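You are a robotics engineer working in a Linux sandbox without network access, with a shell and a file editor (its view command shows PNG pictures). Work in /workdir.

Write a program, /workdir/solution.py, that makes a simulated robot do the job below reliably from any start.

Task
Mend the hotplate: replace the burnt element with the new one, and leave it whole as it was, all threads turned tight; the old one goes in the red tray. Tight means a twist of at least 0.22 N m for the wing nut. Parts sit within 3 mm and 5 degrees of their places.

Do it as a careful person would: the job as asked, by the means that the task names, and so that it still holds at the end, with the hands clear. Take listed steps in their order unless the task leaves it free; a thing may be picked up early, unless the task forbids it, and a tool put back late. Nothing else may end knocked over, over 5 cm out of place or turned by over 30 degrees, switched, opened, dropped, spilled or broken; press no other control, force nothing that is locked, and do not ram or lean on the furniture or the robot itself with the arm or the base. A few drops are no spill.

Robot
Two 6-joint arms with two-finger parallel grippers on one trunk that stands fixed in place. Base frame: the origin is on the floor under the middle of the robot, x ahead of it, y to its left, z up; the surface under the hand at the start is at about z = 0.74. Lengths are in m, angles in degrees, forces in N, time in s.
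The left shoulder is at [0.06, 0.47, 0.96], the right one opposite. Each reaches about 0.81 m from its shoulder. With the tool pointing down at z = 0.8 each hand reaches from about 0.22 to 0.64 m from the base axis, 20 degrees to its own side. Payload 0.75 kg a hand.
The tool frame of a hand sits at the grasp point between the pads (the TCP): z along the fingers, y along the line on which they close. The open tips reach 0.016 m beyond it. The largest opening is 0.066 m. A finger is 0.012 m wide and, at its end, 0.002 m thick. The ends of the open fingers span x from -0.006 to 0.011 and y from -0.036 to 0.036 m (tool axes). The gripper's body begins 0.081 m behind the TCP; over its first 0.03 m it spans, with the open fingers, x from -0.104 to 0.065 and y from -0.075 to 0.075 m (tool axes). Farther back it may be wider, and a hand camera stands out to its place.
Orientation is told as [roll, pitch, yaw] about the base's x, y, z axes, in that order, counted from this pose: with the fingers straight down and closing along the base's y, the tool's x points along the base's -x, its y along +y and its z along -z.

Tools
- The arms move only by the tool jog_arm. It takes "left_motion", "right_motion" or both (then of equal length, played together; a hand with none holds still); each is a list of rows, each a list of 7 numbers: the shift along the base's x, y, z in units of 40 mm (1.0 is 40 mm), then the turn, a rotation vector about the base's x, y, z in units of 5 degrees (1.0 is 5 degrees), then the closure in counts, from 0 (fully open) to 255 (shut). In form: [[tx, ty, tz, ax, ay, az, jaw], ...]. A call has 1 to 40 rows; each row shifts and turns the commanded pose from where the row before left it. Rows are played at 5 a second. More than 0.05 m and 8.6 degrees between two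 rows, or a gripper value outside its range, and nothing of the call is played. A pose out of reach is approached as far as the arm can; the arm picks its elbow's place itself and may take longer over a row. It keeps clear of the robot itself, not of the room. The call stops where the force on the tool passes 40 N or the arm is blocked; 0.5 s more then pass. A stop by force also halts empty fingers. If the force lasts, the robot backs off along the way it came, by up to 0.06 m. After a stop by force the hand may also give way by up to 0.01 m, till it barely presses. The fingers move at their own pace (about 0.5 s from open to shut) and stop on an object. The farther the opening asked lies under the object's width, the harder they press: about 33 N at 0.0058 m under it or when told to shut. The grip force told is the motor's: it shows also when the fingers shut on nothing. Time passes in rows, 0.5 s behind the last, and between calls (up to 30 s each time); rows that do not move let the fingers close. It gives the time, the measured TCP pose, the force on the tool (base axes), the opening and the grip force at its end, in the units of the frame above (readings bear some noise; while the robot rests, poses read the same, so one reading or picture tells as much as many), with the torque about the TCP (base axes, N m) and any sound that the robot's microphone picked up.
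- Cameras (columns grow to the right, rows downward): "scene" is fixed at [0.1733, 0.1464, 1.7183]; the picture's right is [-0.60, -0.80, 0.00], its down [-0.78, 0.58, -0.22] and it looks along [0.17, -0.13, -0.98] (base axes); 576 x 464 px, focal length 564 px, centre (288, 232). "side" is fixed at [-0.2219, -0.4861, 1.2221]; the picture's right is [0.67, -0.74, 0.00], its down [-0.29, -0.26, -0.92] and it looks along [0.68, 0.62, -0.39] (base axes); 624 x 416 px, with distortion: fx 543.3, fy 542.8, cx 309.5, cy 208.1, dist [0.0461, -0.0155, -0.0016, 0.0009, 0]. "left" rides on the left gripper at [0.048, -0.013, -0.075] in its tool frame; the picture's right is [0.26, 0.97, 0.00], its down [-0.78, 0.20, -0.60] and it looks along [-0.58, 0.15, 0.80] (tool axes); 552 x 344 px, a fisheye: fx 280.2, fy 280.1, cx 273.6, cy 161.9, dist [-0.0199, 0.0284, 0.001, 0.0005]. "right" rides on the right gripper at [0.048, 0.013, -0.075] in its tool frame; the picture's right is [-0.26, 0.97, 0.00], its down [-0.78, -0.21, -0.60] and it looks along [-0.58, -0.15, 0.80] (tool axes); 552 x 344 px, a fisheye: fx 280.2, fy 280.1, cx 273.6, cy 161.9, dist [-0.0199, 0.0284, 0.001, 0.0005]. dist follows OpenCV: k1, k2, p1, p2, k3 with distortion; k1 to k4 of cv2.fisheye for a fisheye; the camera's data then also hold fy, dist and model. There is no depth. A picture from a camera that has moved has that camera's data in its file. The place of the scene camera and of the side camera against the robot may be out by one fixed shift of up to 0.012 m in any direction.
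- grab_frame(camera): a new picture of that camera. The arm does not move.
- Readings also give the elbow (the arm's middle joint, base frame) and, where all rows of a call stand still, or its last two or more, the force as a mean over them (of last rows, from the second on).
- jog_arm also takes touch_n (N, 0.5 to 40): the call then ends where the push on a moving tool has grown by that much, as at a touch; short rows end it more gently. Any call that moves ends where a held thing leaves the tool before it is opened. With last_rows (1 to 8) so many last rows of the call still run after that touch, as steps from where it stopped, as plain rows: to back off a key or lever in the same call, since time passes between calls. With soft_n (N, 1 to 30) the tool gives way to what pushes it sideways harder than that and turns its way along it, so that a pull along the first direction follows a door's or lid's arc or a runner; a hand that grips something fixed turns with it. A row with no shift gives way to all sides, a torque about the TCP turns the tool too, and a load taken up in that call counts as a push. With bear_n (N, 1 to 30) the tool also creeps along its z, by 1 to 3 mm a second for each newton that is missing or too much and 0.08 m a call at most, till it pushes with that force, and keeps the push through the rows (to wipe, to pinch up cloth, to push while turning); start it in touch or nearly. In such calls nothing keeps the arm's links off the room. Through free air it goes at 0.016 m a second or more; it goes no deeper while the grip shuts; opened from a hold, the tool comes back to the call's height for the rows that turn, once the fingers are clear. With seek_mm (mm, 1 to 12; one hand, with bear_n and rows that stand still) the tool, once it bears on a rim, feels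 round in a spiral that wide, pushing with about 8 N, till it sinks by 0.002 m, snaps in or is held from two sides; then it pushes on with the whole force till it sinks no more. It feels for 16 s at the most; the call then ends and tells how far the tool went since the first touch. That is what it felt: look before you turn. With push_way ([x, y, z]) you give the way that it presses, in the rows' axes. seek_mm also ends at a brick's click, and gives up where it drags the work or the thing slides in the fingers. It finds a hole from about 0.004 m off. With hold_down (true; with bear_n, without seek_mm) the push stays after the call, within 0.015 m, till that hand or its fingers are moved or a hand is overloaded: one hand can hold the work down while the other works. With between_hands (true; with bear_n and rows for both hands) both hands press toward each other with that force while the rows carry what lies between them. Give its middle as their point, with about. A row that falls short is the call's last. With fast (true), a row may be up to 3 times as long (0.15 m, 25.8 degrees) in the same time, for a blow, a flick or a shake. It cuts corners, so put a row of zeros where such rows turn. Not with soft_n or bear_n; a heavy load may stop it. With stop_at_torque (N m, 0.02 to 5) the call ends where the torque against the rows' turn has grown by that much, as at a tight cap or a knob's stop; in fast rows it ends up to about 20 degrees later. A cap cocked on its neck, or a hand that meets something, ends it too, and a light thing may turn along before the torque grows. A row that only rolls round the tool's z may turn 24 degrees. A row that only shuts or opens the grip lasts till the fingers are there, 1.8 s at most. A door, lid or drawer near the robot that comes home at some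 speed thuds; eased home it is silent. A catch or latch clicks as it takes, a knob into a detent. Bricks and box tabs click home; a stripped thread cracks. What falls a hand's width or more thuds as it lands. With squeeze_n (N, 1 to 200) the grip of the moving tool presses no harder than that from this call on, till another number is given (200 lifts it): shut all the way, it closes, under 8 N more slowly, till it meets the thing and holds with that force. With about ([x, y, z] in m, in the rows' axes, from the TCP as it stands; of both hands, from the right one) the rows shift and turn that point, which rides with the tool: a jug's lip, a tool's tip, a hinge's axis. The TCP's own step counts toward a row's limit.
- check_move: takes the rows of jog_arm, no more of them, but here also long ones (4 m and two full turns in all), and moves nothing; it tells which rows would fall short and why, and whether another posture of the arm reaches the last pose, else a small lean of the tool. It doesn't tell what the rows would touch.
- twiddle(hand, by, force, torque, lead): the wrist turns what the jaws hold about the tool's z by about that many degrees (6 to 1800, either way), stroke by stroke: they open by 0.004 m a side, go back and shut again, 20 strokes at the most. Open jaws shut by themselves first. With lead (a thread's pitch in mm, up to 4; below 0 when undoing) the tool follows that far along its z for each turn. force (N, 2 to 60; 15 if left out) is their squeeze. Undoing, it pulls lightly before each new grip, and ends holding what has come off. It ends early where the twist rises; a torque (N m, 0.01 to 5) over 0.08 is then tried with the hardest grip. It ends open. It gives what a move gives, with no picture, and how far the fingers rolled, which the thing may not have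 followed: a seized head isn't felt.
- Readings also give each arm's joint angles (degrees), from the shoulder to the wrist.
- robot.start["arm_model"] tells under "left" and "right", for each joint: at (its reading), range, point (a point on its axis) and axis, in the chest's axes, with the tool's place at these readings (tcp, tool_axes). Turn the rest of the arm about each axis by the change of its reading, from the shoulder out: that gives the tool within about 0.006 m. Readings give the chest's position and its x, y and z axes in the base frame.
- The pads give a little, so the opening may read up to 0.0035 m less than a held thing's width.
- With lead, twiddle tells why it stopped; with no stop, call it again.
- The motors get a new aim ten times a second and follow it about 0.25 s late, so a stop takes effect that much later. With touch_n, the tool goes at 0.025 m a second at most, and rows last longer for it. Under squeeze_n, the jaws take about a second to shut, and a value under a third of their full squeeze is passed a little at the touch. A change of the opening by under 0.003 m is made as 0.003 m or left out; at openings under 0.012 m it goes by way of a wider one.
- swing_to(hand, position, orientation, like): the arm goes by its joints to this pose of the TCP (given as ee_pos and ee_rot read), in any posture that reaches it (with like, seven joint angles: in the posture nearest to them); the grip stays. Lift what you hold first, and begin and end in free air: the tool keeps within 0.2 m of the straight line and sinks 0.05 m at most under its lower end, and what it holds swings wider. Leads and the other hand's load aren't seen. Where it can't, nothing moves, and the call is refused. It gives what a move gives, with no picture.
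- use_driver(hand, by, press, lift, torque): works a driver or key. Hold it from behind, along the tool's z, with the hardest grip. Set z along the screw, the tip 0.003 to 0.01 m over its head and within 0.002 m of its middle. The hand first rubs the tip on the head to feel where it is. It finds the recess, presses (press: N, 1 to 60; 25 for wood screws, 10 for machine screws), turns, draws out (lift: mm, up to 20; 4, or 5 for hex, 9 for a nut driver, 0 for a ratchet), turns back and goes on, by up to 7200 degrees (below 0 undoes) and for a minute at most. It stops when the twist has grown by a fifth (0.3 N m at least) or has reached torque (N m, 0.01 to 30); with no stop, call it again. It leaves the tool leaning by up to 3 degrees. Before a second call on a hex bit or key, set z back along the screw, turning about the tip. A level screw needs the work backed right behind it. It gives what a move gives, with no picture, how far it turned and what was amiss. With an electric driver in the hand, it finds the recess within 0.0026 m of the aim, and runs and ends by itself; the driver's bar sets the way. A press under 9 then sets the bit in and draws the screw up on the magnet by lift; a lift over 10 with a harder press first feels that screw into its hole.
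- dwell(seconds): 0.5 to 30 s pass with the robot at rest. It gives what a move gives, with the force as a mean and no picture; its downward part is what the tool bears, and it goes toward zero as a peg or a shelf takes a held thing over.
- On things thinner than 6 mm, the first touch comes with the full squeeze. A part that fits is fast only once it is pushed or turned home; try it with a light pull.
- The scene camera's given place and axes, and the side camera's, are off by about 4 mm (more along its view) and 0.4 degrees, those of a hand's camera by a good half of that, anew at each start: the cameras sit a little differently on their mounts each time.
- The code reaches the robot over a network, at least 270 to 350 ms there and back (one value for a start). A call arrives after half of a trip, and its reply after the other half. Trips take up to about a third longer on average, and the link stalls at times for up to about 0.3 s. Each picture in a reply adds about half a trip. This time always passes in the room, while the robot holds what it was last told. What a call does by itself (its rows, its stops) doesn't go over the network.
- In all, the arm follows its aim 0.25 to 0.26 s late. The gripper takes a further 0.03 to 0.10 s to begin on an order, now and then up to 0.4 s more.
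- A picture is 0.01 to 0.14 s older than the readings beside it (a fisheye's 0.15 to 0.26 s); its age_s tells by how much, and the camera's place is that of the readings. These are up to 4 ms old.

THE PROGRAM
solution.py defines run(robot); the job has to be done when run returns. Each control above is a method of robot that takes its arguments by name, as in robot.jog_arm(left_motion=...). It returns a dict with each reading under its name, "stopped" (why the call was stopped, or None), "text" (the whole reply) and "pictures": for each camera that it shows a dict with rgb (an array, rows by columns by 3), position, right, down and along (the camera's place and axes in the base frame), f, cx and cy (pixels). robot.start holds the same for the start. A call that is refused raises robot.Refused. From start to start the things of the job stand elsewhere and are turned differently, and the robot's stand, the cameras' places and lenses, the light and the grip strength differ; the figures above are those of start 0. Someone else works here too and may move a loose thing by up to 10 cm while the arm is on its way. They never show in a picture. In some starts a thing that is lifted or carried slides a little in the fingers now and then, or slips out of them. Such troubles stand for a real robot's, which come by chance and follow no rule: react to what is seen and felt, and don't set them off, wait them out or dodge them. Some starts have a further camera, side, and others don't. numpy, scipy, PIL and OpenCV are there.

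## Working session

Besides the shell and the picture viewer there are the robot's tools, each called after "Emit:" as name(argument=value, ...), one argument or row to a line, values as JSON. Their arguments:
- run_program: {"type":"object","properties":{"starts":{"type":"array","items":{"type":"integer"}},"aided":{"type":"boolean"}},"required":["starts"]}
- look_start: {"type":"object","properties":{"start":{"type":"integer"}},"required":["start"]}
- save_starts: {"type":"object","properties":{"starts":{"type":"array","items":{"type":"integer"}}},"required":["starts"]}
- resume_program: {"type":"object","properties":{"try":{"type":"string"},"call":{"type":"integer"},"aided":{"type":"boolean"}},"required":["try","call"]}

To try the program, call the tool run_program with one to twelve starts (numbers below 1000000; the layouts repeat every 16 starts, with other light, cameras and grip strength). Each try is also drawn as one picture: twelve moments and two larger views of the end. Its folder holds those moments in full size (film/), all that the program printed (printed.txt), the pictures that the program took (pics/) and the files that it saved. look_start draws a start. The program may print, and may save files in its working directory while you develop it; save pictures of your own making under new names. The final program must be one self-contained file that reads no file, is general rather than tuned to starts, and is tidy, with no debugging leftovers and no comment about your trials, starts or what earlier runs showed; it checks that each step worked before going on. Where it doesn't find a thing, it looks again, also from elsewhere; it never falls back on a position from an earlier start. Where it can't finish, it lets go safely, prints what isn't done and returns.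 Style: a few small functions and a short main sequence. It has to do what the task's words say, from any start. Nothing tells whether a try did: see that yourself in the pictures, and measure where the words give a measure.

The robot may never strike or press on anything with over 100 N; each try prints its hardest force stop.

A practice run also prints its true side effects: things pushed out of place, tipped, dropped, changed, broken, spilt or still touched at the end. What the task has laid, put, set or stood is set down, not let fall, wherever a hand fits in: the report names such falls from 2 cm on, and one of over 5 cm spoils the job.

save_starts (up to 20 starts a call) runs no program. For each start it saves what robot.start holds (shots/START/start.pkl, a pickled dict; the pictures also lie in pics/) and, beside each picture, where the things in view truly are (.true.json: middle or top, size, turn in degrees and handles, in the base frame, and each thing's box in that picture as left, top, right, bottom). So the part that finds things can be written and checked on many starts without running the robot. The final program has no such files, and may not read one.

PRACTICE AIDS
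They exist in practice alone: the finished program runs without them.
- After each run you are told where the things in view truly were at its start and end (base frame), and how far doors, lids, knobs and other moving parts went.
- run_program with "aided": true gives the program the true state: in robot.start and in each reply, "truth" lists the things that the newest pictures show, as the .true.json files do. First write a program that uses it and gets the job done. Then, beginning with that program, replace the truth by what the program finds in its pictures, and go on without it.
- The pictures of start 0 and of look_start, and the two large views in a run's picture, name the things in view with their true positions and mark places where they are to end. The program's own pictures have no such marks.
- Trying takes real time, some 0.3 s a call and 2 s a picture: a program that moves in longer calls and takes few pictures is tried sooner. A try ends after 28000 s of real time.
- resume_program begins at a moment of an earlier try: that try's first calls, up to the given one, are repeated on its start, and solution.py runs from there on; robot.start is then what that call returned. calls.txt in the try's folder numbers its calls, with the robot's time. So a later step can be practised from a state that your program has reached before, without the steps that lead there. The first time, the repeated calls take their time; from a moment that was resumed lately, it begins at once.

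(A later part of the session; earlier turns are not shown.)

```bash
cd /workdir && cat src/f_bench.py
```

```text
# ---------------------------------------------------------------- what is where

VANTAGE = at(50 * MM, 0, -140 * MM)  # the tool frame, seen from a point that its camera is to see well
IN_HAND = [3 * MM, 0.6 * MM, 3 * MM, 2, 7, 3]  # how far off things may be: along and about their own axes
ON_SEAT = [0.8 * MM, 0.8 * MM, 2 * MM, 1, 1, 10]
STANDING = [8 * MM, 8 * MM, 0.3 * MM, 0.2, 0.2, 6]
LYING = [8 * MM, 8 * MM, 4 * MM, 5, 5, 8]


class Bench:
    """The things and the hands, and the ways of seeing where the things are."""

    def __init__(self, robot):
        self.robot, self.hands = robot, (Hand(robot, 'left'), Hand(robot, 'right'))
        self.cameras = [name for name in ('scene', 'side') if name in robot.start['pictures']]
        self.base, self.tray, self.board = Thing('hotplate', BASE), Thing('tray', TRAY, 180), Thing('board', BOARD)
        self.cover = Thing('cover', COVER, 180, COVER_GRIPS, 24 * MM)
        self.burnt = Thing('burnt element', BURNT, 360, ELEMENT_GRIPS, 12.5 * MM, 30)
        self.new = Thing('new element', NEW, 360, ELEMENT_GRIPS, 12.5 * MM, 28)
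        self.nuts = [Thing(f'{side} wing nut', NUT, 180, NUT_GRIPS, 11.5 * MM) for side in ('left', 'right')]
        self.parts = [self.burnt, self.new, self.cover, *self.nuts]
        for part, seat in zip(self.parts, [at()] * 3 + [at(0, y, COVER_TOP) for y in STUD_Y]):
            part.seat = seat
            if part is not self.new:
                part.on, part.local = self.base, seat
        self.leaflet = Thing('leaflet', LEAFLET_ROOM)
        self.leaflet.on, self.leaflet.local = self.board, at()

    def things(self, *but):
        """The things whose places are known."""
        return [thing for thing in (self.board, self.base, self.tray, *self.parts)
                if thing not in but and thing.place is not None]

    def relief(self, margin, *but):
        return Relief([self.leaflet] * (self.board.place is not None) + self.things(*but), margin)

    def holder(self, thing):
        return thing.on if thing.on in self.hands else None

    def lies_free(self, thing):
        """Whether a thing lies on the board, clear of the hotplate."""
        return thing.on is None and np.abs(carry(inv(self.base.place) @ thing.place, thing.shape.sketch)[:, :2]
                                           / (0.14, 0.105)).max(axis=1).min() > 1

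    def in_tray(self, thing):
        points = carry(inv(self.tray.place) @ thing.place, thing.shape.sketch)
        return thing.on is None and (np.abs(points) < (0.108, 0.066, 0.046)).all()

    def guesses(self, thing, view, camera):
        """Poses to try for a thing, the likeliest first, each with how far off it may be."""
        if thing is self.board:
            yield from ((place, STANDING) for place in (self.base.place, self.tray.place @ inv(TRAY_ON_BOARD)))
            return
        ground = self.relief(0, thing)
        if thing.on is self.base:
            turns = (0, 30, -30, 60, -60, 90) if thing in self.nuts else (0,)
            yield from ((thing.place @ at(yaw=turn), ON_SEAT) for turn in turns)
        elif thing.place is not None and thing.grips:
            yield from ((place, LYING) for place in (ground.rested(thing.shape, thing.place), thing.place))
        elif thing.place is not None:
            yield thing.place, STANDING
        twins = [part for part in self.things(thing) if thing.grips and part.grips is thing.grips]
        for place in search(view, camera, thing.shape, thing.lying, thing.period):
            if thing.place is not None and abs(wrap(yaw_of(place) - yaw_of(thing.place))) > thing.period / 2:
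                place = place @ at(yaw=180)
            if not thing.grips:
                yield place, STANDING
            elif (inv(self.board.place) @ place)[0, 3] < 0.16 and not any(
                    np.linalg.norm(gap(place, twin.place)[:2]) < 15 * MM for twin in twins):
                yield ground.rested(thing.shape, place), LYING

    def find(self, thing, view, camera, blockers=()):
        """Looks for a thing that no hand holds; returns whether it was found."""
        others = [*blockers, *seen_by(camera, [other for other in self.things(thing) if other.on is not thing])]
        found = best_fit(Fit(view, [(thing.shape, camera @ place)], others, camera @ place, spread, reaches)
                         for place, spread in self.guesses(thing, view, camera) for reaches in (NARROW, WIDE))
        if not found or found.merit < 0.42 and thing is not self.board:
            return False
        self.record(thing, inv(camera) @ found.motion @ found.pivot)
        return True

    def record(self, thing, place):
        """Notes a thing's place; a part that is on its seat rides with the hotplate."""
        thing.set(place, None)
        if thing.seat is not None:
            off = inv(self.base.place @ thing.seat) @ place
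            if thing in self.nuts and np.linalg.norm(off[:2, 3]) < 4 * MM and -6 * MM < off[2, 3] < 15 * MM:
                thing.on, thing.local = self.base, thing.seat @ at(z=off[2, 3], yaw=yaw_of(off))
            elif np.linalg.norm(off[:2, 3]) < 4 * MM and off[2, 3] < thing.depth and abs(yaw_of(off)) < 6:
                thing.set(place, self.base)

    def find_in_hand(self, hand, view):
        """Sees how the load lies in the fingers; returns whether it was found."""
        load, pads = hand.load, hand.place @ inv(PAD)
        slides = [at()] + [pose((x, 0, z), (0, turn, 0)) for x, z, turn in
                           ((0, 0, 12), (0, 0, -12), (0, 6 * MM, 0), (5 * MM, 0, 0), (-5 * MM, 0, 0))]
        others = hand.fingers() + seen_by(hand.camera, self.things(load))
        found = best_fit(Fit(view, seen_by(hand.camera @ pads @ slide @ inv(pads), [load]), others,
                             hand.camera @ pads @ slide, IN_HAND, reaches)
                         for slide in slides for reaches in (NARROW, WIDE))
        if found.merit > 0.42:
            load.set(inv(hand.camera) @ found.motion @ found.pivot @ inv(pads) @ load.place, hand)
        return found.merit > 0.42

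    def landmark(self, point):
        return min(self.base, self.tray, key=lambda thing: np.linalg.norm(thing.place[:3, 3] - point))

    def look(self, hand, thing=None):
        """Takes a picture from a hand, to see where the hand is and then where the thing is."""
        view, mark = hand.picture(), self.landmark(hand.place[:3, 3])
        if not hand.calibrated and not hand.load:
            hand.calibrate(view)
        marks = [mark] + [self.cover] * (self.cover.on is mark and self.cover is not thing)
        if not hand.located:
            places = search(view, hand.camera, mark.shape, mark.lying, mark.period)
            hand.locate(view, marks, self.things(*marks), [gap(place, mark.place)[:2] for place in places])
            if not hand.located:
                raise Trouble(f'the {hand.side} camera does not see the {mark.name}')
        if hand.load is not self.cover and np.linalg.norm(gap(mark.place, hand.place)[:2]) < 0.24:
            found = hand.locate(view, marks, self.things(*marks))
            if found.count > 150 and found.share < 0.4:
                raise Trouble(f'the {mark.name} is not where it was')
        if thing and not (self.find_in_hand(hand, view) if thing is hand.load
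                          else self.find(thing, view, hand.camera, hand.fingers())):
            raise Trouble(f'the {hand.side} camera does not see the {thing.name}')

    def sights(self):
        """Pictures of the bench: from the fixed cameras with the arms out of the way, and then from the hands."""
        self.park(*self.hands)
        for name in self.cameras:
            view = View(self.robot.grab_frame(camera=name)['pictures'][name])
            yield view, inv(view.told), []
        for hand in self.hands:
            for x, share in [] if hand.load else [(0.42, 0.8), (0.42, 0.4), (0.38, 0.0)]:
                self.travel(hand, hand.arm.facing(np.array([x, share * hand.arm.shoulder[1], BOARD_TOP + 0.05]),
                                                  VANTAGE))
                view = hand.picture()
                yield view, hand.camera, hand.fingers()
            self.park(hand)

    def survey(self, wanted):
        """Finds the things on the bench anew, and looks on till it has the wanted one and all that is unknown."""
        missing = [self.base, self.tray, self.board]
        missing += [part for part in self.parts if part.on is None or part is wanted and not self.holder(part)]
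        needed = [thing for thing in missing if thing in (self.base, wanted) or thing.place is None]
        for sight in self.sights():
            for thing in list(missing):
                ready = thing in (self.base, self.tray) or self.base not in missing and self.tray.place is not None
                if ready and self.find(thing, *sight):
                    missing.remove(thing)
            needed = [thing for thing in needed if thing in missing]
            if not needed:
                return
        raise Trouble('no camera sees the ' + ' or the '.join(thing.name for thing in needed))

    def travel(self, hand, goal):
        """Takes a hand, with its load, up, over everything on the way, and down to goal."""
        if goal is not hand.home:
            self.park(*(other for other in self.hands if other is not hand))
        points = gripper_points(float(hand['grip_width']))
        if hand.load:
            points = np.vstack([points, carry(hand.load.local, hand.load.shape.sketch)])
        path = np.array([hand.place] + hand.arm.line(hand.place, goal, 0.01))
        height = np.max(path[:, 2, 3] + self.relief(12 * MM, hand.load).dip(carry_each(path, points))) + 16 * MM
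        rise = hand.arm.at_height(hand.place, height)
        if not hand.in_step and rise[2, 3] > hand.place[2, 3]:
            hand.go(rise, pace=0.015)
        hand.get_in_step()
        if height > goal[2, 3]:
            hand.go(rise, hand.arm.at_height(goal, height))
            hand.go(goal, pace=0.012)
        else:
            hand.go(rise, goal)

    def park(self, *hands):
        for hand in hands:
            if not near(hand.place, hand.home, 0.05, 20):
                self.travel(hand, hand.home)

    def inspect(self, hand, thing):
        """Has a hand see a thing from above; first the hand finds out where it is itself, if it hasn't yet."""
        if not hand.load:
            hand.grip(FULL_WIDTH)
        middle = carry(thing.place, thing.shape.sketch.mean(axis=0))
        if not hand.located:
            self.travel(hand, hand.arm.facing(raised(self.landmark(middle).place, 0.06)[:3, 3], VANTAGE))
            self.look(hand)
        self.travel(hand, hand.arm.facing(middle, VANTAGE))
        self.look(hand, thing)
```

```bash
cd /workdir && cat src/g_move.py src/h_job.py
```

```text
# ---------------------------------------------------------------- moving things

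SPARE = 18 * MM  # how much wider than a thing the fingers open
FEELS = [(0, 0, 0), (0, 0, 0), (1.5, 1.5, 0), (-1.5, -1.5, 0), (1.5, -1.5, 0), (-1.5, 1.5, 0), (0, 0, 2), (0, 0, -2)]
Leg = namedtuple('Leg', 'hand grip place last cost')


def free_spots(bench, thing):
    """The poses in which a thing would lie on the bare board, and how cramped it would be in each."""
    spots = np.array([bench.board.place @ at(x, y, -BOARD_TOP, yaw) @ thing.lying
                      for x in np.arange(-0.19, 0.12, 0.02) for y in np.arange(-0.41, 0.42, 0.02)
                      for yaw in range(0, thing.period, 15)])
    relief = bench.relief(0, thing)
    room = relief.read(relief.room, carry_each(spots, thing.shape.sketch)).min(axis=1)
    return spots[room > 10 * MM], (np.maximum(35 * MM - room[room > 10 * MM], 0) / (15 * MM)) ** 2


def strains(options, places, relief, seated):
    """How awkward each hand and grip is with the thing at each place; infinite if out of reach or blocked."""
    table = []
    for hand, grip in options:
        tools = places @ grip.tool
        strain = hand.arm.strain(tools) + grip.bother * (4 if seated else 0.5)
        within = np.isfinite(strain)
        dip = relief.dip(carry_each(tools[within], gripper_points(grip.width + SPARE)))
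        strain[within] += np.where(dip < 4 * MM, (np.maximum(dip + 2 * MM, 0) / (1.5 * MM)) ** 2, np.inf)
        table.append(strain)
    return np.array(table)


def plan(bench, thing, goals, onto=None, dislike=0.0):
    """The first leg of the best way for a thing to one of the goals: straight there, or by a free spot."""
    relief, holder = bench.relief(3 * MM, thing), bench.holder(thing)
    options = [(hand, grip) for hand in bench.hands for grip in thing.grips]
    start = strains(options, thing.place[None], relief, thing.on is bench.base)
    if holder:
        options.append((holder, holder.hold._replace(tool=inv(thing.local))))
        start = np.append(start + np.inf, [[0]], axis=0)
    places = onto.place @ goals if onto else goals
    end = strains(options, places, relief, onto is bench.base) + dislike
    costs, last = start + end, True
    if onto and costs.min() > 6:
        spots, cramped = free_spots(bench, thing)
        between = strains(options, spots, relief, False) + cramped / 2
        relayed = start + between + (between + end.min(axis=1, keepdims=True)).min(axis=0) + 2
        if relayed.min(initial=np.inf) < costs.min():
            costs, last, places = relayed, False, spots
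    if not np.isfinite(costs).any():
        return None
    option, place = np.unravel_index(costs.argmin(), costs.shape)
    return Leg(*options[option], places[place], last, costs.min())


def take(bench, hand, thing, grip):
    """Grips a thing and lifts it clear; returns False if it turned out to lie elsewhere."""
    planned = thing.place
    hand.grip(grip.width + SPARE)
    bench.travel(hand, thing.place @ grip.tool @ at(z=-40 * MM))
    bench.look(hand, thing)
    if not near(thing.place, planned, 15 * MM, 12):
        return False
    hand.go(thing.place @ grip.tool @ at(z=-6 * MM), pace=0.008)
    bench.look(hand, thing)
    if not near(thing.place @ grip.tool, hand.place, 15 * MM, 12):
        raise Trouble(f'the {thing.name} has moved')
    hand.settle(thing.place @ grip.tool, 0.7 * MM)
    if abs(hand.grip(0) - grip.width) > 3 * MM:
        raise Trouble(f'the fingers missed the {thing.name}')
    was_on, hand.load, hand.hold = thing.on, thing, grip
    thing.set(thing.place, hand)
    if was_on is bench.base and hand.force(raised(hand.place, thing.depth), thing.effort) > 3 * MM:
        hand.ease()
        hand.let_go(was_on)
        raise Trouble(f'the {thing.name} does not come off')
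    hand.go(hand.arm.at_height(hand.place, hand.place[2, 3] + 15 * MM), pace=0.006)
    bench.look(hand, thing)
    return True


def press_on(hand, seated):
    """Feels the load onto its pins or studs and presses it down till the tool is at seated."""
    thing = hand.load
    for x, y, yaw in FEELS:
        goal = at(x * MM, y * MM) @ seated @ at(yaw=yaw)
        hand.settle(raised(goal, thing.depth + 2.5 * MM))
        if hand.force(raised(goal, thing.depth - 4 * MM), 9, wrist=False, step=2 * MM) < 1.5 * MM:
            goal[:2, 3] = hand.place[:2, 3]
            if hand.force(raised(goal, -3 * MM), thing.effort) < 6 * MM:
                return
        hand.go(raised(goal, thing.depth + 6 * MM), pace=0.006)
    raise Trouble(f'the {thing.name} does not go onto its seat')


def put(bench, hand, place, onto):
    """Sets the load down at a place, or presses it onto its seat there, and lets go."""
    thing, seat = hand.load, onto is bench.base

    def tool(height=0.0):
        return raised(place, height) @ inv(thing.local)

    bench.travel(hand, hand.arm.at_height(tool(), tool(seat * thing.depth + 24 * MM)[2, 3]))
    bench.look(hand, thing)
    hand.go(tool(seat * thing.depth + 7 * MM), pace=0.006)
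    bench.look(hand, thing)
    if seat:
        press_on(hand, tool())
    else:
        hand.settle(tool(5 * MM), 1.5 * MM)
        hand.force(tool(-5 * MM), 5)
    hand.ease()
    hand.let_go(None)
    bench.record(thing, place)
    hand.grip(hand.hold.width + SPARE)
    hand.go(hand.arm.at_height(hand.place, hand.place[2, 3] + 35 * MM), pace=0.008)
    bench.look(hand, thing)


def move(bench, thing, goals, onto=None, dislike=0.0):
    """Brings a thing to one of the goals, which are poses on another thing or in the base frame."""
    def next_leg():
        leg = plan(bench, thing, goals, onto, dislike)
        if not leg:
            raise Trouble(f'no hand can bring the {thing.name} to its place')
        return leg

    for _ in range(5):
        leg = next_leg()
        if not bench.holder(thing):
            if np.linalg.norm(gap(leg.hand.place, thing.place @ leg.grip.tool)[:3]) > 0.05:
                bench.inspect(leg.hand, thing)
                leg = next_leg()
            if not take(bench, leg.hand, thing, leg.grip):
                continue
        put(bench, leg.hand, leg.place, onto if leg.last else None)
        if leg.last:
            return
    raise Trouble(f'the {thing.name} does not get to its place')


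def set_aside(bench, thing):
    """Lays a thing on the board, close by but away from the middle, where the hands pass things to each other."""
    spots, cramped = free_spots(bench, thing)
    middles = carry_each(spots, thing.shape.sketch).mean(axis=1)
    way = np.linalg.norm(middles - thing.place[:3, 3], axis=1)
    move(bench, thing, spots, dislike=2 * cramped + 8 * way + 60 * np.maximum(0, 0.26 - np.abs(middles[:, 1])))


# ---------------------------------------------------------------- turning nuts

HUB_WIDTH, WINGS_CLEAR = 14.5 * MM, 52 * MM
TIGHT = 0.45  # N m over the wrist's own friction


def around(hand, nut, roll=0.0):
    """The tool pose with the finger tips beside a nut's hub."""
    return hand.arm.facing(carry(nut.place, (0, 0, 11.5 * MM)), PAD) @ at(yaw=-roll)


def reach_for(bench, nut):
    """Brings the nearer hand down around a nut on its stud."""
    hand = min(bench.hands, key=lambda hand: np.linalg.norm(hand.arm.shoulder - nut.place[:3, 3]))
    if not near(hand.place, around(hand, nut), 0.06, 90):
        bench.inspect(hand, nut)
    hand.grip(WINGS_CLEAR)
    bench.travel(hand, around(hand, nut) @ at(z=-35 * MM))
    bench.look(hand, nut)
    hand.go(around(hand, nut), pace=0.008)
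    return hand


def half_turn(bench, hand, nut, sense, pace=22, **options):
    """Grips a nut's hub across its wings and turns it up (1) or down (-1); returns whether that was stopped."""
    bench.look(hand, nut)
    if nut.on is not bench.base:
        raise Trouble(f'the {nut.name} is not on its stud')
    across = yaw_of(nut.place) + 90 - yaw_of(around(hand, nut) @ DOWN)
    start = wrap(across + 45 * sense, 180) - 45 * sense
    angle = 90 * sense - start
    hand.play(hand.rolls(start), rest=0)
    hand.settle(around(hand, nut, start), 0.8 * MM)
    if abs(hand.grip(0) - HUB_WIDTH) > 4 * MM:
        raise Trouble(f'the fingers missed the {nut.name}')
    rise = PITCH * angle / 360
    starting = sense < 0 and nut.local[2, 3] > THREAD_TOP - PITCH
    if hand.play(hand.rolls(angle, pace, rise - 3 * MM * starting), **options):
        return True
    hand.drags.append(abs(hand['moment'][2]))
    nut.local = nut.local @ at(z=min(rise, THREAD_TOP - nut.local[2, 3]), yaw=angle)
    hand.play([WINGS_CLEAR, None, *hand.rolls(-90 * sense)])
    return False


def unscrew(bench, nut):
    hand, spare = reach_for(bench, nut), 4
    for _ in range(22):
        if half_turn(bench, hand, nut, 1):
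            raise Trouble(f'the {nut.name} does not turn')
        spare -= nut.local[2, 3] > THREAD_TOP - 0.6 * MM
        if not spare:
            break


def tighten(hand):
    """Turns on in small steps till the twist is there; returns whether it got there."""
    for _ in range(20):
        if hand.play(hand.rolls(-3)):
            break
        if hand['moment'][2] > TIGHT + max(0.1, np.median(hand.drags)):
            return True
    return False


def screw_down(bench, nut):
    hand = reach_for(bench, nut)
    for _ in range(24):
        if half_turn(bench, hand, nut, -1, 22 if nut.local[2, 3] > COVER_TOP + 2.2 * MM else 8, stop_at_torque=0.2):
            break
    tight = hand['grip_width'] < WINGS_CLEAR / 2 and tighten(hand)
    nut.local = nut.local @ at(yaw=yaw_of(hand.place @ DOWN) + 90 - yaw_of(nut.place))
    hand.grip(WINGS_CLEAR)
    hand.go(around(hand, nut) @ at(z=-25 * MM), pace=0.008)
    bench.look(hand, nut)
    if not tight or nut.on is not bench.base or nut.local[2, 3] > COVER_TOP + 2 * MM:
        raise Trouble(f'the {nut.name} is not tight on the cover')


# ---------------------------------------------------------------- the job

def take_off(bench, part):
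    if part in bench.nuts and part.on is bench.base:
        unscrew(bench, part)
    if not bench.lies_free(part):
        set_aside(bench, part)


def in_the_tray(element):
    return np.array([at(0, 0, 4 * MM - BOARD_TOP, yaw) @ at(31 * MM) @ element.lying for yaw in (0, 180)])


def take_out(bench, element):
    """Straight to the tray if the way is easy; else aside, till the other element has made room."""
    leg = plan(bench, element, in_the_tray(element), bench.tray)
    (discard if leg and leg.cost < 13 else take_off)(bench, element)


def discard(bench, element):
    if not bench.in_tray(element):
        move(bench, element, in_the_tray(element), bench.tray)
    if not bench.in_tray(element):
        raise Trouble(f'the {element.name} does not lie in the tray')


def put_in(bench, part):
    move(bench, part, part.seat[None], bench.base)
    if part.on is not bench.base or not near(part.local, part.seat, 2.5 * MM, 3):
        raise Trouble(f'the {part.name} does not sit right')


def screw_on(bench, nut):
    if nut.on is not bench.base:
        start = raised(nut.seat, THREAD_TOP - COVER_TOP)
        move(bench, nut, np.array([start @ at(yaw=yaw) for yaw in range(0, 180, 15)]), bench.base)
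    screw_down(bench, nut)


def back_off(bench):
    """Opens the hands that hold nothing and lifts them off the work."""
    for hand in bench.hands:
        if not near(hand.place, hand.home, 0.05, 20):
            if not hand.load:
                hand.grip(max(WINGS_CLEAR, float(hand['grip_width'])))
            hand.go(hand.arm.at_height(hand.place, hand.place[2, 3] + 30 * MM), pace=0.008)


def attempt(bench, step, thing, tries=6):
    """Does a step; after trouble it takes a fresh look at the bench and tries again."""
    for number in range(tries):
        try:
            if number or bench.new.place is None:
                back_off(bench)
                bench.survey(thing)
            step(bench, thing)
            return True
        except Trouble as trouble:
            print(f'Trouble: {trouble}.')
    return False


def finish(bench):
    """Sets down whatever is still held and takes the hands clear."""
    for hand in bench.hands:
        if hand.load:
            attempt(bench, set_aside, hand.load, 2)
    for _ in range(3):
        try:
            back_off(bench)
            return bench.park(*bench.hands)
        except Trouble as trouble:
            print(f'Trouble: {trouble}.')


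def job(bench):
    return [*((take_off, part) for part in (*bench.nuts, bench.cover)),
            (take_out, bench.burnt), (put_in, bench.new), (discard, bench.burnt), (put_in, bench.cover),
            *((screw_on, nut) for nut in bench.nuts)]


def run(robot):
    bench = Bench(robot)
    steps = job(bench)
    while steps and attempt(bench, *steps[0]):
        steps.pop(0)
    finish(bench)
    for step, thing in steps:
        print(f'Not done: {step.__name__.replace("_", " ")} the {thing.name}.')
```

```bash
cd /workdir && cat dev/trace.py dev/log.py dev/lib.py dev/v.sh dev/plans.py dev/build.py
```

```text
# ---- development only: trace
import time as _time
_T0=_time.time()
def _wrap(owner, name, after, before=None):
    f = owner[name] if isinstance(owner, dict) else getattr(owner, name)
    def g(*a, **k):
        st = before(*a) if before else None
        r = f(*a, **k); after(st, r, *a, **(k if name in ("play", "go") else {})); return r
    g.__name__ = name
    if isinstance(owner, dict): owner[name] = g
    else: setattr(owner, name, g)
_B = [None]; _FITS = []
def _H():
    b = _B[0]; return b.base.place if b and b.base.place is not None else np.eye(4)
def _tr(name):
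    r = getattr(_B[0].robot, 'last', {}); key = {'cover': 'plate cover', 'tray': 'red tray', 'board': 'repair board'}.get(name, 'wing nut' if 'nut' in name else name)
    return ' TRUE ' + str([(t.get('centre'), t['yaw'], t.get('tilt')) for t in r.get('truth', []) if t['name'] == key]) if 'truth' in r else ''
def _bf(fits, good=0.7, _f=best_fit):
    n = [0]
    def count():
        for x in fits: n[0] += 1; yield x
    r = _f(count(), good); _FITS.append(f'{r.share:.2f}/{r.count}/n{n[0]}' if r else 'none'); return r
best_fit = _bf
def _d(a, b): return f1(gap(a, b) * ([1000] * 3 + [1] * 3)) if b is not None else '-'
def _n(): r = _B[0].robot; return r.base + len(r.log)
_wrap(Hand, 'locate', lambda st, r, h, v, marks, *a: print(f'     #{_n()} loc {h.side} {marks[0].name} {_FITS[-1]} d {_d(h.place, st)}'), lambda h, *a: h.place)
_wrap(Hand, 'calibrate', lambda st, r, h, v: print('     calibrated', h.side, h.calibrated, _d(h.mount, h.told_mount)))
_wrap(Bench, 'find', lambda st, r, b, t, *a: print(f'     #{_n()} find {t.name} {r} {_FITS[-1]} d {_d(t.place, st) if r else ""} at {pp(inv(_H()) @ t.place) if r and t is not b.base else pp(t.place) if r else ""} on {getattr(t.on, "name", None)}{_tr(t.name)}'), lambda b, t, *a: t.place)
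_wrap(Bench, 'find_in_hand', lambda st, r, b, h, v: print(f'     #{_n()} held {h.load.name} {r} {_FITS[-1]} off {_d(inv(PAD @ inv(PAD)) @ PAD @ h.load.local @ h.hold.tool @ inv(PAD), at())} at {pp(inv(_H()) @ h.load.place)}{_tr(h.load.name)}'))
_wrap(Hand, 'settle', lambda st, r, h, goal, *a: show(h, f'settled {len(h.robot.log) - st} miss {_d(goal, h.place)}', _H()), lambda h, *a: len(h.robot.log))
_wrap(Hand, 'force', lambda st, r, h, *a: show(h, f'forced {len(h.robot.log) - st} left {r * 1000:.1f}', _H()), lambda h, *a: len(h.robot.log))
_wrap(Hand, 'go', lambda st, r, h, *a, **k: show(h, f'{h.side} go miss {_d(a[-1], h.place)}', _H()))
_wrap(Hand, 'grip', lambda st, r, h, w: show(h, 'gripped', _H()) if not w else None)
_wrap(Hand, 'play', lambda st, r, h, *a, **k: (show(h, 'stroke' if k.get('stop_at_torque') else 'STOP', _H()), extra(h.reply) if r else 0) if r or k.get('stop_at_torque') else None)
_wrap(globals(), 'tighten', lambda st, r, h: show(h, f'tightened {r} in {len(h.robot.log) - st}', _H()), lambda h: len(h.robot.log))
_wrap(globals(), 'plan', lambda st, r, b, t, *a: print(f'  plan {t.name} {r.hand.side} w{r.grip.width * 1000:.0f} cost {r.cost:.1f} from {pp(inv(_H()) @ t.place @ r.grip.tool)} to {pp(inv(_H()) @ r.place @ r.grip.tool)} last {r.last} {_time.process_time() - st:.1f}s') if r else print('  no plan'), lambda *a: _time.process_time())
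def _att(bench, step, thing, *a, _f=attempt):
    if not a: checkpoint(bench.robot, f'{len(_STEPS)}', (bench, len(_STEPS))); _STEPS.append(0)
    print(f'== {step.__name__} {thing.name}  real {_time.time() - _T0:.0f}s cpu {_time.process_time():.0f}s'); return _f(bench, step, thing, *a)
attempt = _att; _STEPS = []
RESUME = None; UPTO = None
def run(robot, _run=run):
    robot = Logged(robot)
    global Bench, job
    B, J = Bench, job
    first = 0
    if RESUME: _B[0], first = restore(robot, RESUME); _STEPS.extend([0] * first)
    else: _B[0] = B(robot)
    job = lambda b: J(b)[first:UPTO]
    try:
        b = _B[0]; steps = job(b)
        while steps and attempt(b, *steps[0]): steps.pop(0)
        finish(b); print('LEFT UNDONE', [(s.__name__, t.name) for s, t in steps], f'real {_time.time() - _T0:.0f}s cpu {_time.process_time():.0f}s')
    finally: robot.save()


# ---- development only: keeps every call and reply, and checkpoints
import pickle as _pickle, os as _os
import builtins as _bi
def print(*a):
    with open('trace.txt', 'a') as f: _bi.print(*a, file=f)
    if str(a[0]).startswith(('Trouble', 'LEFT', 'Not done')): _bi.print(*a)
class Logged:
    def __init__(s, robot):
        s._r = robot; s.start = robot.start; s.Refused = robot.Refused; s.log = []; s.base = 0
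    def __getattr__(s, name):
        f = getattr(s._r, name)
        def call(**kw):
            r = f(**kw)
            s.log.append((name, kw, {k: v for k, v in r.items() if k != 'pictures'})); s.last = r
            return r
        return call
    def save(s, extra=None):
        _pickle.dump((s.log, {k: v for k, v in s.start.items() if k != 'pictures'}, extra), open('log.pkl', 'wb'))
np.set_printoptions(precision=2, suppress=True, linewidth=250)
def f1(a): return ' '.join(f'{x:.1f}' for x in np.ravel(a))
def f2(a): return ' '.join(f'{x:.2f}' for x in np.ravel(a))
def pp(T): 
    z=T[:3,2]*np.sign(T[2,2]); return f"({f1(T[:3,3]*1000)} | lean {f1(np.degrees(z[:2]))} yaw {yaw_of(T if T[2,2]>0 else T@DOWN):.1f})"
def show(h, tag='', frame=np.eye(4)):
    r = h.reply
    print(f"[{r.get('t')} #{h.robot.base+len(h.robot.log)}] {tag} {pp(inv(frame)@h.place)} F {f1(h['contact_force'])} M {f2(h['moment'])} w {h['grip_width']*1000:.1f} q6 {h['joint angles'][6]}", r['stopped'] or '')
def extra(r):
    keep = [l for l in r['text'].split('\n') if not l.startswith(('left_', 'right_', 'chest', 't:', 'right joints'))]
    print('   TEXT', keep)
def truth(r, *names):
    print('   TRUTH', [(t['name'], t.get('centre'), t['yaw'], t.get('tilt')) for t in r.get('truth', []) if t['name'] in names])
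class _P(_pickle.Pickler):
    def persistent_id(s, o):
        if isinstance(o, Logged): return 'robot'
        if isinstance(o, Shape) or o is ELEMENT_GRIPS or o is NUT_GRIPS or o is COVER_GRIPS or isinstance(o, type) and globals().get(o.__name__) is o:
            return next(k for k, v in globals().items() if v is o)
class _U(_pickle.Unpickler):
    def persistent_load(s, k): return s.robot if k == 'robot' else globals()[k]
def checkpoint(robot, tag, state):
    n = robot.base + len(robot.log)
    _P(open(f'ck_{tag}.pkl', 'wb')).dump((n, state)); print(f'== checkpoint {tag} at call {n}')
def restore(robot, path):
    u = _U(open(path, 'rb')); u.robot = robot
    robot.base, state = u.load(); return state
import glob, pickle, json, os, sys
def load(pattern='[a-c]_*.py', g=None):
    g = g if g is not None else {}
    for f in sorted(glob.glob('/workdir/src/'+pattern)):
        exec(compile(open(f).read(), f, 'exec'), g)
    return g
def picture(path):
    import cv2, numpy as np
    p=json.load(open(path[:-4]+'.json')); p['rgb']=cv2.imread(path)[...,::-1].copy()
    return p
def draw(g, view, shapes, others=(), sc=2, img=None, col=(0,255,0)):
    import cv2, numpy as np
    if img is None:
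        img=cv2.resize((255*np.clip(view.rgb[...,::-1]/255,0,1)**0.8).astype(np.uint8),None,fx=sc,fy=sc,interpolation=cv2.INTER_CUBIC)
    o=g['Outline'](view,shapes,others)
    if len(o.points)==0: return img
    px=view.project(o.points); miss,w=o.match(view,px,2)
    for q,m,ww,pl in zip(px,miss,w,o.plain):
        c=col if ww>0.15 and abs(m)<1 else (0,0,255)
        if pl and c==col: c=(255,255,0)
        cv2.circle(img,(int(((q[0]+.5)*sc-.5)*8),int(((q[1]+.5)*sc-.5)*8)),6,c,-1,cv2.LINE_AA,3)
    return img
def montage(ims,cols,out):
    import cv2, numpy as np
    H=max(a.shape[0] for a in ims); W=max(a.shape[1] for a in ims)
    rows=(len(ims)+cols-1)//cols
    m=np.zeros((rows*H,cols*W,3),np.uint8)
    for i,a in enumerate(ims): m[i//cols*H:i//cols*H+a.shape[0],i%cols*W:i%cols*W+a.shape[1]]=a
    cv2.imwrite(out,m)
#!/bin/bash
# v.sh RUNDIR [from-regex] : compact log
sed -n "/${2:-.}/,\$p" $1/trace.txt | sed 's/ M [-0-9. ]* w / w /; s/| lean/|/g; s/ yaw / y/g; s/ q6 .*[0-9] *$//' | { [ -n "$T" ] && cat || sed 's/ TRUE.*//'; } | cut -c1-${W:-175}
import sys,time; sys.path.insert(0,'/workdir/dev')
from lib import *
import cv2, numpy as np, json, pickle
g=load('*.py'); exec(open('dev/log.py').read(),g); del g['print']; globals().update(g)
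class R: pass
for s in range(16):
    r=R(); r.start=pickle.load(open(f'shots/{s}/start.pkl','rb'))
    T={t['name']:t for t in json.load(open(f'shots/{s}/pics/000_scene.true.json'))['things']}
    b=Bench(r); c=T['repair board']['centre']; H=at(c[0]+.04,c[1],.752)
    b.base.set(H,None); b.board.set(H,None); b.tray.set(H@TRAY_ON_BOARD,None)
    n=T['new element']; p=at(*n['centre'][:2],.8,n['yaw']+90)@at(.031)
    b.new.set(b.relief(0,b.new).rested(NEW,p),None); print('layout',s,H[:2,3],'new',pp(inv(H)@b.new.place),'tilt',round(tilt_of(b.new.place)),n['tilt'])
    def fake(bench,thing,goals,onto=None,dislike=0.):
        for k in range(4):
            t=time.time(); leg=plan(bench,thing,goals,onto,dislike)
            if not leg: raise Trouble('no plan '+thing.name)
            print(f'   {thing.name[:9]} {leg.hand.side} w{leg.grip.width*1000:.0f} b{leg.grip.bother:.1f} {pp(inv(H)@thing.place@leg.grip.tool)} -> {pp(inv(H)@leg.place@leg.grip.tool)} cost {leg.cost:.1f}')
            bench.record(thing,leg.place)
            if leg.last: return
    g['move']=fake; g['screw_down']=lambda b,n:None
    def uns(b,n): n.local=raised(n.seat,.0077)@at(yaw=yaw_of(min(b.hands,key=lambda h:np.linalg.norm(h.arm.shoulder-n.place[:3,3])).arm.facing(n.place[:3,3],PAD)@DOWN))
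    g['unscrew']=uns
    for step,th in job(b):
        try: step(b,th)
        except Trouble as e: print('   TROUBLE',e)
import sys,glob
# build.py [extra files...]: src + extras -> solution.py
s=''.join(open(f).read() for f in sorted(glob.glob('/workdir/src/*.py')) if not any(f.endswith(a[1:]) for a in sys.argv[1:] if a[0]=='-'))
for f in sys.argv[1:]:
    if f[0]!='-': s+='\n'+open(f).read()
open('/workdir/solution.py','w').write(s)
compile(s,'solution.py','exec')
```

```bash
cd /workdir && for s in 9 11 12; do echo "=== $s"; W=200 dev/v.sh runs/017_start$s | head -30 | cut -c1-200; done; ls runs/017_start6 runs/017_start6/pics | head -70
```

```text
=== 9
== checkpoint 0 at call 0
== take_off left wing nut  real 0s cpu 1s
[4.1 #2] left go miss 0.1 0.0 -3.7 0.4 0.2 -0.0 (313.2 164.9 1076.7 | 0.2 -0.2 y-0.1) F -4.3 5.0 -7.4 w 66.0
[8.2 #4] right go miss 0.0 -0.2 -1.0 -0.3 0.2 -0.1 (330.2 -128.2 1064.5 | 0.2 0.3 y0.1) F -4.2 -5.2 -7.0 w 66.0
[12.9 #6] left go miss 0.3 -1.2 -0.1 -0.1 -0.2 0.0 (269.7 452.4 942.1 | 0.2 -0.1 y-0.0) F 8.5 -1.9 2.8 w 66.0
[17.9 #8] right go miss 0.2 0.1 -1.5 0.0 -0.2 -0.1 (269.8 -451.3 943.5 | 0.2 0.0 y0.1) F 7.9 2.2 1.1 w 66.0
     #9 find hotplate True 0.89/579/n1 d - at (445.5 87.8 752.2 | -0.0 -0.2 y0.0) on None
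     #9 find tray True 0.79/405/n1 d - at (-19.2 -368.4 1.3 | -0.1 0.2 y0.0) on None
     #9 find board True 0.69/307/n4 d - at (0.8 -1.4 0.0 | 0.0 -0.0 y0.3) on None
     #9 find new element True 0.85/808/n1 d - at (30.4 -221.0 -14.4 | 1.1 -0.1 y0.1) on None
     #9 find left wing nut True 0.92/142/n1 d -0.0 -0.0 1.5 -0.0 -0.0 0.3 at (0.0 68.0 44.5 | 0.0 0.0 y0.3) on hotplate
[27.3 #11] left go miss 4.4 -3.0 1.3 -0.3 -0.1 0.0 (-39.8 39.0 198.6 | 0.2 -0.1 y-44.8) F -11.2 10.5 -4.0 w 66.0
     calibrated left True -0.7 0.8 0.2 -0.1 -0.1 -0.0
     #12 loc left hotplate 0.87/513/n5 d 8.2 12.2 -1.2 3.2 -0.5 -1.3
     #12 loc left hotplate 0.95/483/n1 d 0.5 -0.2 0.8 0.0 0.1 -0.1
[31.5 #13] left go miss -0.9 -1.1 1.0 -0.1 -0.0 0.0 (-37.4 101.6 192.4 | 0.0 0.1 y-39.7) F 10.9 -9.3 1.0 w 66.0
     #14 loc left hotplate 0.91/503/n1 d 0.4 -0.2 0.0 0.0 0.0 0.0
     #14 find left wing nut True 0.95/130/n1 d 0.0 0.0 -1.9 -0.0 -0.0 0.2 at (0.0 68.0 42.6 | 0.0 0.0 y0.5) on hotplate
[36.5 #16] left go miss -0.7 0.0 -2.7 -0.2 -0.0 0.1 (0.7 68.2 100.8 | 0.1 0.1 y-39.8) F -9.9 8.1 0.4 w 52.1
     #17 loc left hotplate 0.88/270/n1 d 0.5 -1.2 -0.0 0.0 0.0 -0.1
     #17 find left wing nut True 0.93/135/n1 d -0.0 -0.0 0.4 0.0 0.0 -0.9 at (0.0 68.0 43.0 | 0.0 0.0 y-0.4) on hotplate
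[39.5 #18] left go miss -1.2 1.1 -3.0 0.1 0.3 0.1 (1.2 66.9 66.5 | -0.3 0.3 y-39.9) F 2.7 -1.5 3.9 w 52.1
     #19 loc left hotplate 0.82/211/n1 d 0.1 0.0 0.1 0.1 -0.0 0.1
     #19 find left wing nut True 0.90/125/n1 d -0.0 -0.0 0.2 -0.0 -0.0 0.2 at (0.0 68.0 43.2 | 0.0 0.0 y-0.2) on hotplate
[43.4 #21] settled 1 miss 0.6 0.0 0.5 -0.1 0.1 -0.2 (-0.6 68.0 63.2 | -0.1 0.1 y-89.9) F 7.1 -7.0 0.0 w 52.1
[45.5 #22] gripped (-0.3 68.2 63.2 | -0.1 0.1 y-89.9) F 4.0 -3.5 0.5 w 14.9
     #25 loc left hotplate 0.75/217/n1 d 0.3 -0.1 -0.1 0.1 0.1 0.1
     #25 find left wing nut True 0.82/126/n2 d -0.0 -0.0 0.1 0.0 0.1 -22.9 at (0.0 68.0 43.8 | 0.0 0.0 y117.3) on hotplate
[55.4 #27] settled 1 miss 0.2 -0.3 0.4 0.1 -0.1 0.1 (-0.2 68.4 63.9 | 0.2 0.3 y-152.8) F -0.6 0.8 -3.5 w 51.8
[57.5 #28] gripped (0.3 68.6 64.8 | 0.2 0.2 y-152.8) F -4.9 3.5 -6.0 w 14.9
=== 11
== checkpoint 0 at call 0
== take_off left wing nut  real 0s cpu 1s
[4.0 #2] left go miss 0.3 -1.3 -10.4 1.1 0.7 -0.0 (283.0 62.1 1086.4 | -0.2 0.4 y0.0) F -7.0 12.4 -7.8 w 65.9
[8.1 #4] right go miss -0.2 0.3 -1.6 -0.0 0.2 -0.0 (443.0 -318.1 1065.7 | 0.4 0.2 y0.1) F -4.2 -1.3 -5.6 w 65.9
[13.4 #6] left go miss 1.5 -0.2 0.9 -0.1 -0.2 0.0 (268.5 451.4 941.1 | 0.2 -0.1 y-0.0) F 7.6 -1.7 1.1 w 65.9
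[17.9 #8] right go miss -0.3 -0.1 0.8 0.0 -0.2 -0.2 (270.3 -451.1 941.2 | 0.2 0.0 y0.2) F 8.5 2.2 1.0 w 65.9
     #9 find hotplate True 0.79/566/n1 d - at (402.4 34.6 752.1 | -0.1 -0.1 y0.1) on None
     #9 find tray True 0.63/436/n8 d - at (-20.4 -368.2 0.8 | -0.1 0.1 y-0.2) on None
     #9 find board True 0.64/298/n4 d - at (-1.0 -0.8 -0.0 | 0.0 -0.1 y0.5) on None
     #9 find new element True 0.86/818/n1 d - at (30.0 -221.1 -13.5 | 0.6 0.3 y-0.2) on None
     #9 find left wing nut True 0.93/139/n1 d -0.0 -0.0 1.0 0.0 0.0 -0.1 at (0.0 68.0 44.0 | -0.0 -0.0 y-0.1) on hotplate
[28.4 #11] left go miss -0.5 -0.3 -0.6 -0.2 -0.1 -0.2 (-30.0 40.1 200.5 | 0.2 -0.0 y-51.7) F -7.9 10.7 -2.2 w 65.9
     calibrated left True 1.7 -0.3 -4.4 0.1 0.0 -0.2
     #12 loc left hotplate 0.86/460/n7 d 13.3 7.6 -2.4 0.3 0.4 1.0
     #12 loc left hotplate 0.91/449/n1 d -0.1 0.2 -0.1 0.0 0.0 -0.0
[33.2 #13] left go miss -0.1 0.6 1.7 -0.4 -0.1 0.2 (-33.3 104.7 191.4 | 0.2 -0.3 y-47.8) F 8.3 -9.5 0.3 w 65.9
     #14 loc left hotplate 0.91/530/n1 d 0.7 0.2 0.3 0.0 0.1 0.1
     #14 find left wing nut True 0.92/131/n1 d 0.0 0.0 -1.5 -0.0 -0.0 0.6 at (0.0 68.0 42.6 | -0.0 -0.0 y0.5) on hotplate
[38.2 #16] left go miss 0.5 -0.1 -1.6 -0.1 0.0 -0.1 (-0.5 68.2 99.7 | 0.1 0.0 y-47.7) F -6.3 6.9 2.0 w 51.8
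     #17 loc left hotplate 0.86/282/n1 d 1.0 -0.4 0.6 0.1 0.1 0.1
     #17 find left wing nut True 0.93/134/n1 d -0.0 -0.0 0.8 0.0 0.0 -0.7 at (0.0 68.0 43.3 | -0.0 -0.0 y-0.2) on hotplate
[41.3 #18] left go miss -0.1 0.0 -1.7 -0.0 0.0 -0.1 (0.1 68.0 65.5 | 0.0 0.1 y-47.7) F 1.3 -1.5 3.5 w 51.8
     #19 loc left hotplate 0.82/249/n1 d 0.1 0.7 0.0 0.0 -0.0 0.1
     #19 find left wing nut True 0.89/125/n1 d -0.0 -0.0 0.1 -0.0 -0.0 0.3 at (0.0 68.0 43.4 | -0.0 -0.0 y0.1) on hotplate
[49.6 #24] settled 4 miss 0.2 -0.3 0.1 -0.4 0.3 -0.2 (-0.2 68.3 63.8 | -0.2 -0.3 y-89.7) F -3.3 2.8 -0.4 w 51.8
[51.7 #25] gripped (0.1 68.5 63.9 | -0.2 -0.2 y-89.6) F -3.6 2.4 -0.1 w 14.8
     #28 loc left hotplate 0.80/248/n1 d -0.1 0.3 -0.1 -0.1 -0.0 -0.0
     #28 find left wing nut True 0.82/125/n2 d 0.0 0.0 -0.1 0.0 0.0 -22.9 at (0.0 68.0 43.8 | -0.0 -0.0 y109.3) on hotplate
[61.4 #30] settled 1 miss 0.2 -0.6 -0.2 -0.2 0.1 0.0 (-0.2 68.6 64.5 | 0.0 -0.1 y-160.7) F -8.4 8.9 2.8 w 51.8
[63.7 #31] gripped (-0.2 68.7 64.4 | 0.1 -0.0 y-160.7) F -3.3 4.2 7.0 w 14.8
=== 12
== checkpoint 0 at call 0
== take_off left wing nut  real 0s cpu 1s
[4.4 #2] left go miss 0.2 0.0 -7.1 0.3 0.8 -0.0 (425.7 352.5 1055.1 | -0.2 0.4 y0.0) F 3.0 -0.8 -2.3 w 65.9
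[8.7 #4] right go miss -0.3 -0.4 -2.7 -0.1 -0.0 0.0 (348.4 -62.4 1007.5 | 0.4 0.6 y0.1) F -1.1 -1.1 -5.7 w 65.9
[12.9 #6] left go miss 1.0 -0.2 -0.7 -0.0 -0.1 0.2 (269.0 451.3 942.7 | 0.1 -0.0 y-0.2) F 8.8 0.1 1.8 w 65.9
[18.2 #8] right go miss 0.2 -0.2 0.6 0.0 -0.1 -0.1 (269.8 -451.1 941.4 | 0.1 0.0 y0.1) F 7.7 1.3 1.8 w 65.9
     #9 find hotplate True 0.82/591/n1 d - at (487.6 173.7 752.2 | -0.1 -0.2 y-0.3) on None
     #9 find tray True 0.80/446/n1 d - at (-20.0 -366.6 1.1 | -0.0 0.2 y0.1) on None
     #9 find board True 0.80/302/n1 d - at (0.4 -0.9 0.0 | -0.0 0.0 y0.1) on None
     #9 find new element True 0.91/814/n1 d - at (6.0 -225.5 -12.6 | -0.3 3.8 y-95.4) on None
     #9 find left wing nut True 0.96/143/n1 d -0.0 -0.0 0.6 -0.0 -0.0 0.3 at (0.0 68.0 43.6 | -0.0 -0.0 y0.3) on hotplate
[26.7 #11] left go miss -1.1 -3.5 2.3 -0.1 0.1 -0.4 (-39.8 32.4 197.7 | 0.0 0.1 y-34.0) F -11.8 7.8 -3.3 w 65.9
     calibrated left True 0.2 0.2 2.3 -0.1 -0.1 -0.2
     #12 loc left hotplate 0.90/460/n3 d -4.6 -4.0 -0.1 -1.9 2.1 1.0
     #12 loc left hotplate 0.92/456/n1 d 0.2 -0.1 0.3 0.0 0.0 -0.0
[30.9 #13] left go miss 1.6 0.3 0.6 -0.1 0.1 0.2 (-45.4 91.6 192.0 | -0.0 0.1 y-28.1) F 11.5 -7.1 0.8 w 65.9
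     #14 loc left hotplate 0.90/445/n1 d -0.6 -0.3 -0.1 0.0 0.0 0.2
     #14 find left wing nut True 0.97/131/n1 d 0.0 0.0 -0.9 0.0 0.0 -0.7 at (0.0 68.0 42.7 | -0.0 -0.0 y-0.4) on hotplate
[35.7 #16] left go miss 0.9 -2.0 -1.1 -0.1 -0.1 -0.0 (-0.8 70.2 99.3 | 0.2 0.1 y-27.7) F -11.1 5.9 0.9 w 52.1
     #17 loc left hotplate 0.93/230/n1 d 0.1 -0.1 0.5 0.0 -0.3 0.0
     #17 find left wing nut True 0.97/132/n1 d -0.0 -0.0 0.2 -0.0 -0.0 0.2 at (0.0 68.0 42.9 | -0.0 -0.0 y-0.2) on hotplate
[38.8 #18] left go miss -1.5 -0.6 -0.6 -0.0 0.1 0.0 (1.5 68.6 64.0 | 0.0 0.2 y-27.6) F 1.8 -1.9 3.2 w 52.1
     #19 loc left hotplate 0.88/202/n1 d -0.1 0.1 0.5 0.2 -0.0 0.1
     #19 find left wing nut True 0.89/123/n1 d -0.0 -0.0 0.4 0.0 0.0 -0.2 at (0.0 68.0 43.3 | -0.0 -0.0 y-0.4) on hotplate
[40.9 #20] settled 0 miss -0.4 -0.4 0.4 -0.0 0.0 -0.8 (0.4 68.5 63.4 | 0.1 0.2 y-89.6) F 4.2 -1.4 2.8 w 52.1
[43.2 #21] gripped (-0.9 68.7 62.0 | 0.3 -0.0 y-90.2) F 2.7 -1.0 6.0 w 14.9
     #24 loc left hotplate 0.91/198/n1 d -0.0 -0.1 -0.1 0.1 0.0 0.1
     #24 find left wing nut True 0.87/124/n1 d 0.0 0.0 -0.1 0.0 0.1 -23.6 at (0.0 68.0 43.7 | -0.0 -0.0 y128.8) on hotplate
[54.8 #27] settled 2 miss -0.5 -0.1 -1.4 0.1 0.4 0.1 (0.5 68.2 65.6 | -0.3 0.3 y-141.2) F 11.5 -6.4 -3.8 w 51.8
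[57.0 #28] gripped (-0.4 68.1 66.0 | 0.0 0.2 y-140.8) F 11.2 -6.0 0.1 w 14.9
runs/017_start6:
calls.txt
ck_0.pkl
film
film.png
log.pkl
pics
printed.txt
solution.py
trace.txt

runs/017_start6/pics:
000_left.json
000_left.png
000_right.json
000_right.png
000_scene.json
000_scene.png
000_side.json
000_side.png
012_scene.json
012_scene.png
016_left.json
016_left.png
021_scene.json
021_scene.png
025_left.json
025_left.png
030_scene.json
030_scene.png
034_left.json
034_left.png
039_scene.json
039_scene.png
043_left.json
043_left.png
048_scene.json
048_scene.png
052_left.json
052_left.png
057_scene.json
057_scene.png
061_left.json
061_left.png
```

```bash
cd /workdir && W=200 dev/v.sh runs/017_start6 | head -24 | cut -c1-200; cat runs/017_start6/printed.txt | head -40 | cut -c1-250
```

```text
== checkpoint 0 at call 0
== take_off left wing nut  real 0s cpu 1s
[4.2 #2] left go miss -0.9 0.1 -2.7 0.3 0.6 -0.0 (414.4 280.3 1057.1 | -0.0 -0.0 y0.0) F 1.0 -0.3 -5.3 w 65.9
[8.5 #4] right go miss 0.4 -0.4 -2.3 -0.1 0.1 -0.1 (341.8 -88.3 1030.0 | 0.3 0.5 y0.2) F -3.1 -3.6 -6.6 w 65.9
[12.9 #6] left go miss 1.9 1.9 -0.3 0.1 -0.2 0.2 (268.1 449.4 942.3 | 0.2 0.1 y-0.2) F 7.5 -2.3 1.2 w 65.9
[18.0 #8] right go miss 0.8 -0.8 1.6 0.1 -0.1 -0.0 (269.2 -450.3 940.4 | 0.1 0.1 y0.0) F 9.6 0.8 2.3 w 65.9
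     #9 find hotplate True 0.64/599/n8 d - at (443.8 132.0 752.1 | 0.0 -0.1 y-1.1) on None
     #9 find tray True 0.78/446/n1 d - at (-14.8 -368.8 0.6 | -0.1 0.1 y0.7) on None
     #9 find board True 0.90/298/n1 d - at (2.1 -2.3 0.0 | -0.0 0.0 y0.8) on None
     #9 find new element True 0.93/839/n1 d - at (8.0 -198.5 -14.8 | -5.9 13.9 y-164.5) on None
     #9 find left wing nut True 0.93/147/n1 d 0.0 -0.0 2.1 0.0 -0.0 2.0 at (0.0 68.0 45.1 | -0.0 0.0 y2.0) on hotplate
[26.9 #11] left go miss 0.8 -1.1 -0.2 -0.1 -0.0 -0.3 (-39.1 33.7 200.1 | -0.0 -0.1 y-40.0) F -8.8 7.8 -2.6 w 65.9
     calibrated left True -0.6 1.4 -6.0 0.0 -0.1 -0.0
     #12 loc left hotplate 0.20/414/n8 d 0.0 0.0 0.0 -0.0 -0.0 0.0
Trouble: the left camera does not see the hotplate.
[33.8 #14] left go miss -0.3 -0.1 0.6 -0.1 -0.3 0.2 (-38.6 32.9 229.7 | 0.2 -0.1 y-40.3) F 0.1 -0.5 -5.6 w 65.9
[37.4 #15] left go miss 3.0 2.1 0.9 -0.0 -0.0 -0.2 (-182.9 314.2 188.4 | -0.0 0.1 y1.3) F 8.3 -1.4 2.0 w 65.9
     #16 find hotplate True 0.63/599/n10 d -0.0 -0.1 0.1 0.1 0.0 0.0 at (443.8 131.9 752.1 | 0.1 -0.2 y-1.0) on None
     #16 find tray True 0.79/446/n1 d 0.1 -0.0 0.1 -0.0 -0.1 0.0 at (-14.9 -368.7 1.1 | -0.3 0.2 y0.7) on None
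     #16 find board True 0.96/291/n1 d 0.3 0.0 0.1 0.1 0.0 -0.0 at (2.4 -2.2 0.0 | -0.0 0.0 y0.7) on None
     #16 find new element True 0.93/839/n1 d -0.6 -0.1 1.5 -0.1 0.4 -0.0 at (7.4 -198.6 -13.1 | -5.5 14.2 y-164.6) on None
     #16 find left wing nut True 0.93/148/n1 d 0.0 -0.0 1.4 -0.0 0.0 -0.1 at (-0.0 68.0 46.4 | 0.0 0.0 y1.9) on hotplate
[45.8 #18] left go miss -2.1 0.3 0.1 -0.0 0.1 -0.2 (-36.3 32.7 199.7 | -0.2 0.2 y-40.2) F -8.9 7.7 -3.5 w 65.9
     #19 loc left hotplate 0.20/431/n8 d 0.0 0.0 0.0 0.0 -0.0 -0.0
Trouble: the left camera does not see the hotplate.
Trouble: the left camera does not see the hotplate.
Trouble: the left camera does not see the hotplate.
Trouble: the left camera does not see the hotplate.
Trouble: the left camera does not see the hotplate.
Trouble: the left camera does not see the hotplate.
LEFT UNDONE [('take_off', 'left wing nut'), ('take_off', 'right wing nut'), ('take_off', 'cover'), ('take_out', 'burnt element'), ('put_in', 'new element'), ('discard', 'burnt element'), ('put_in', 'cover'), ('screw_on', 'left wing nut'), ('screw_on'
```

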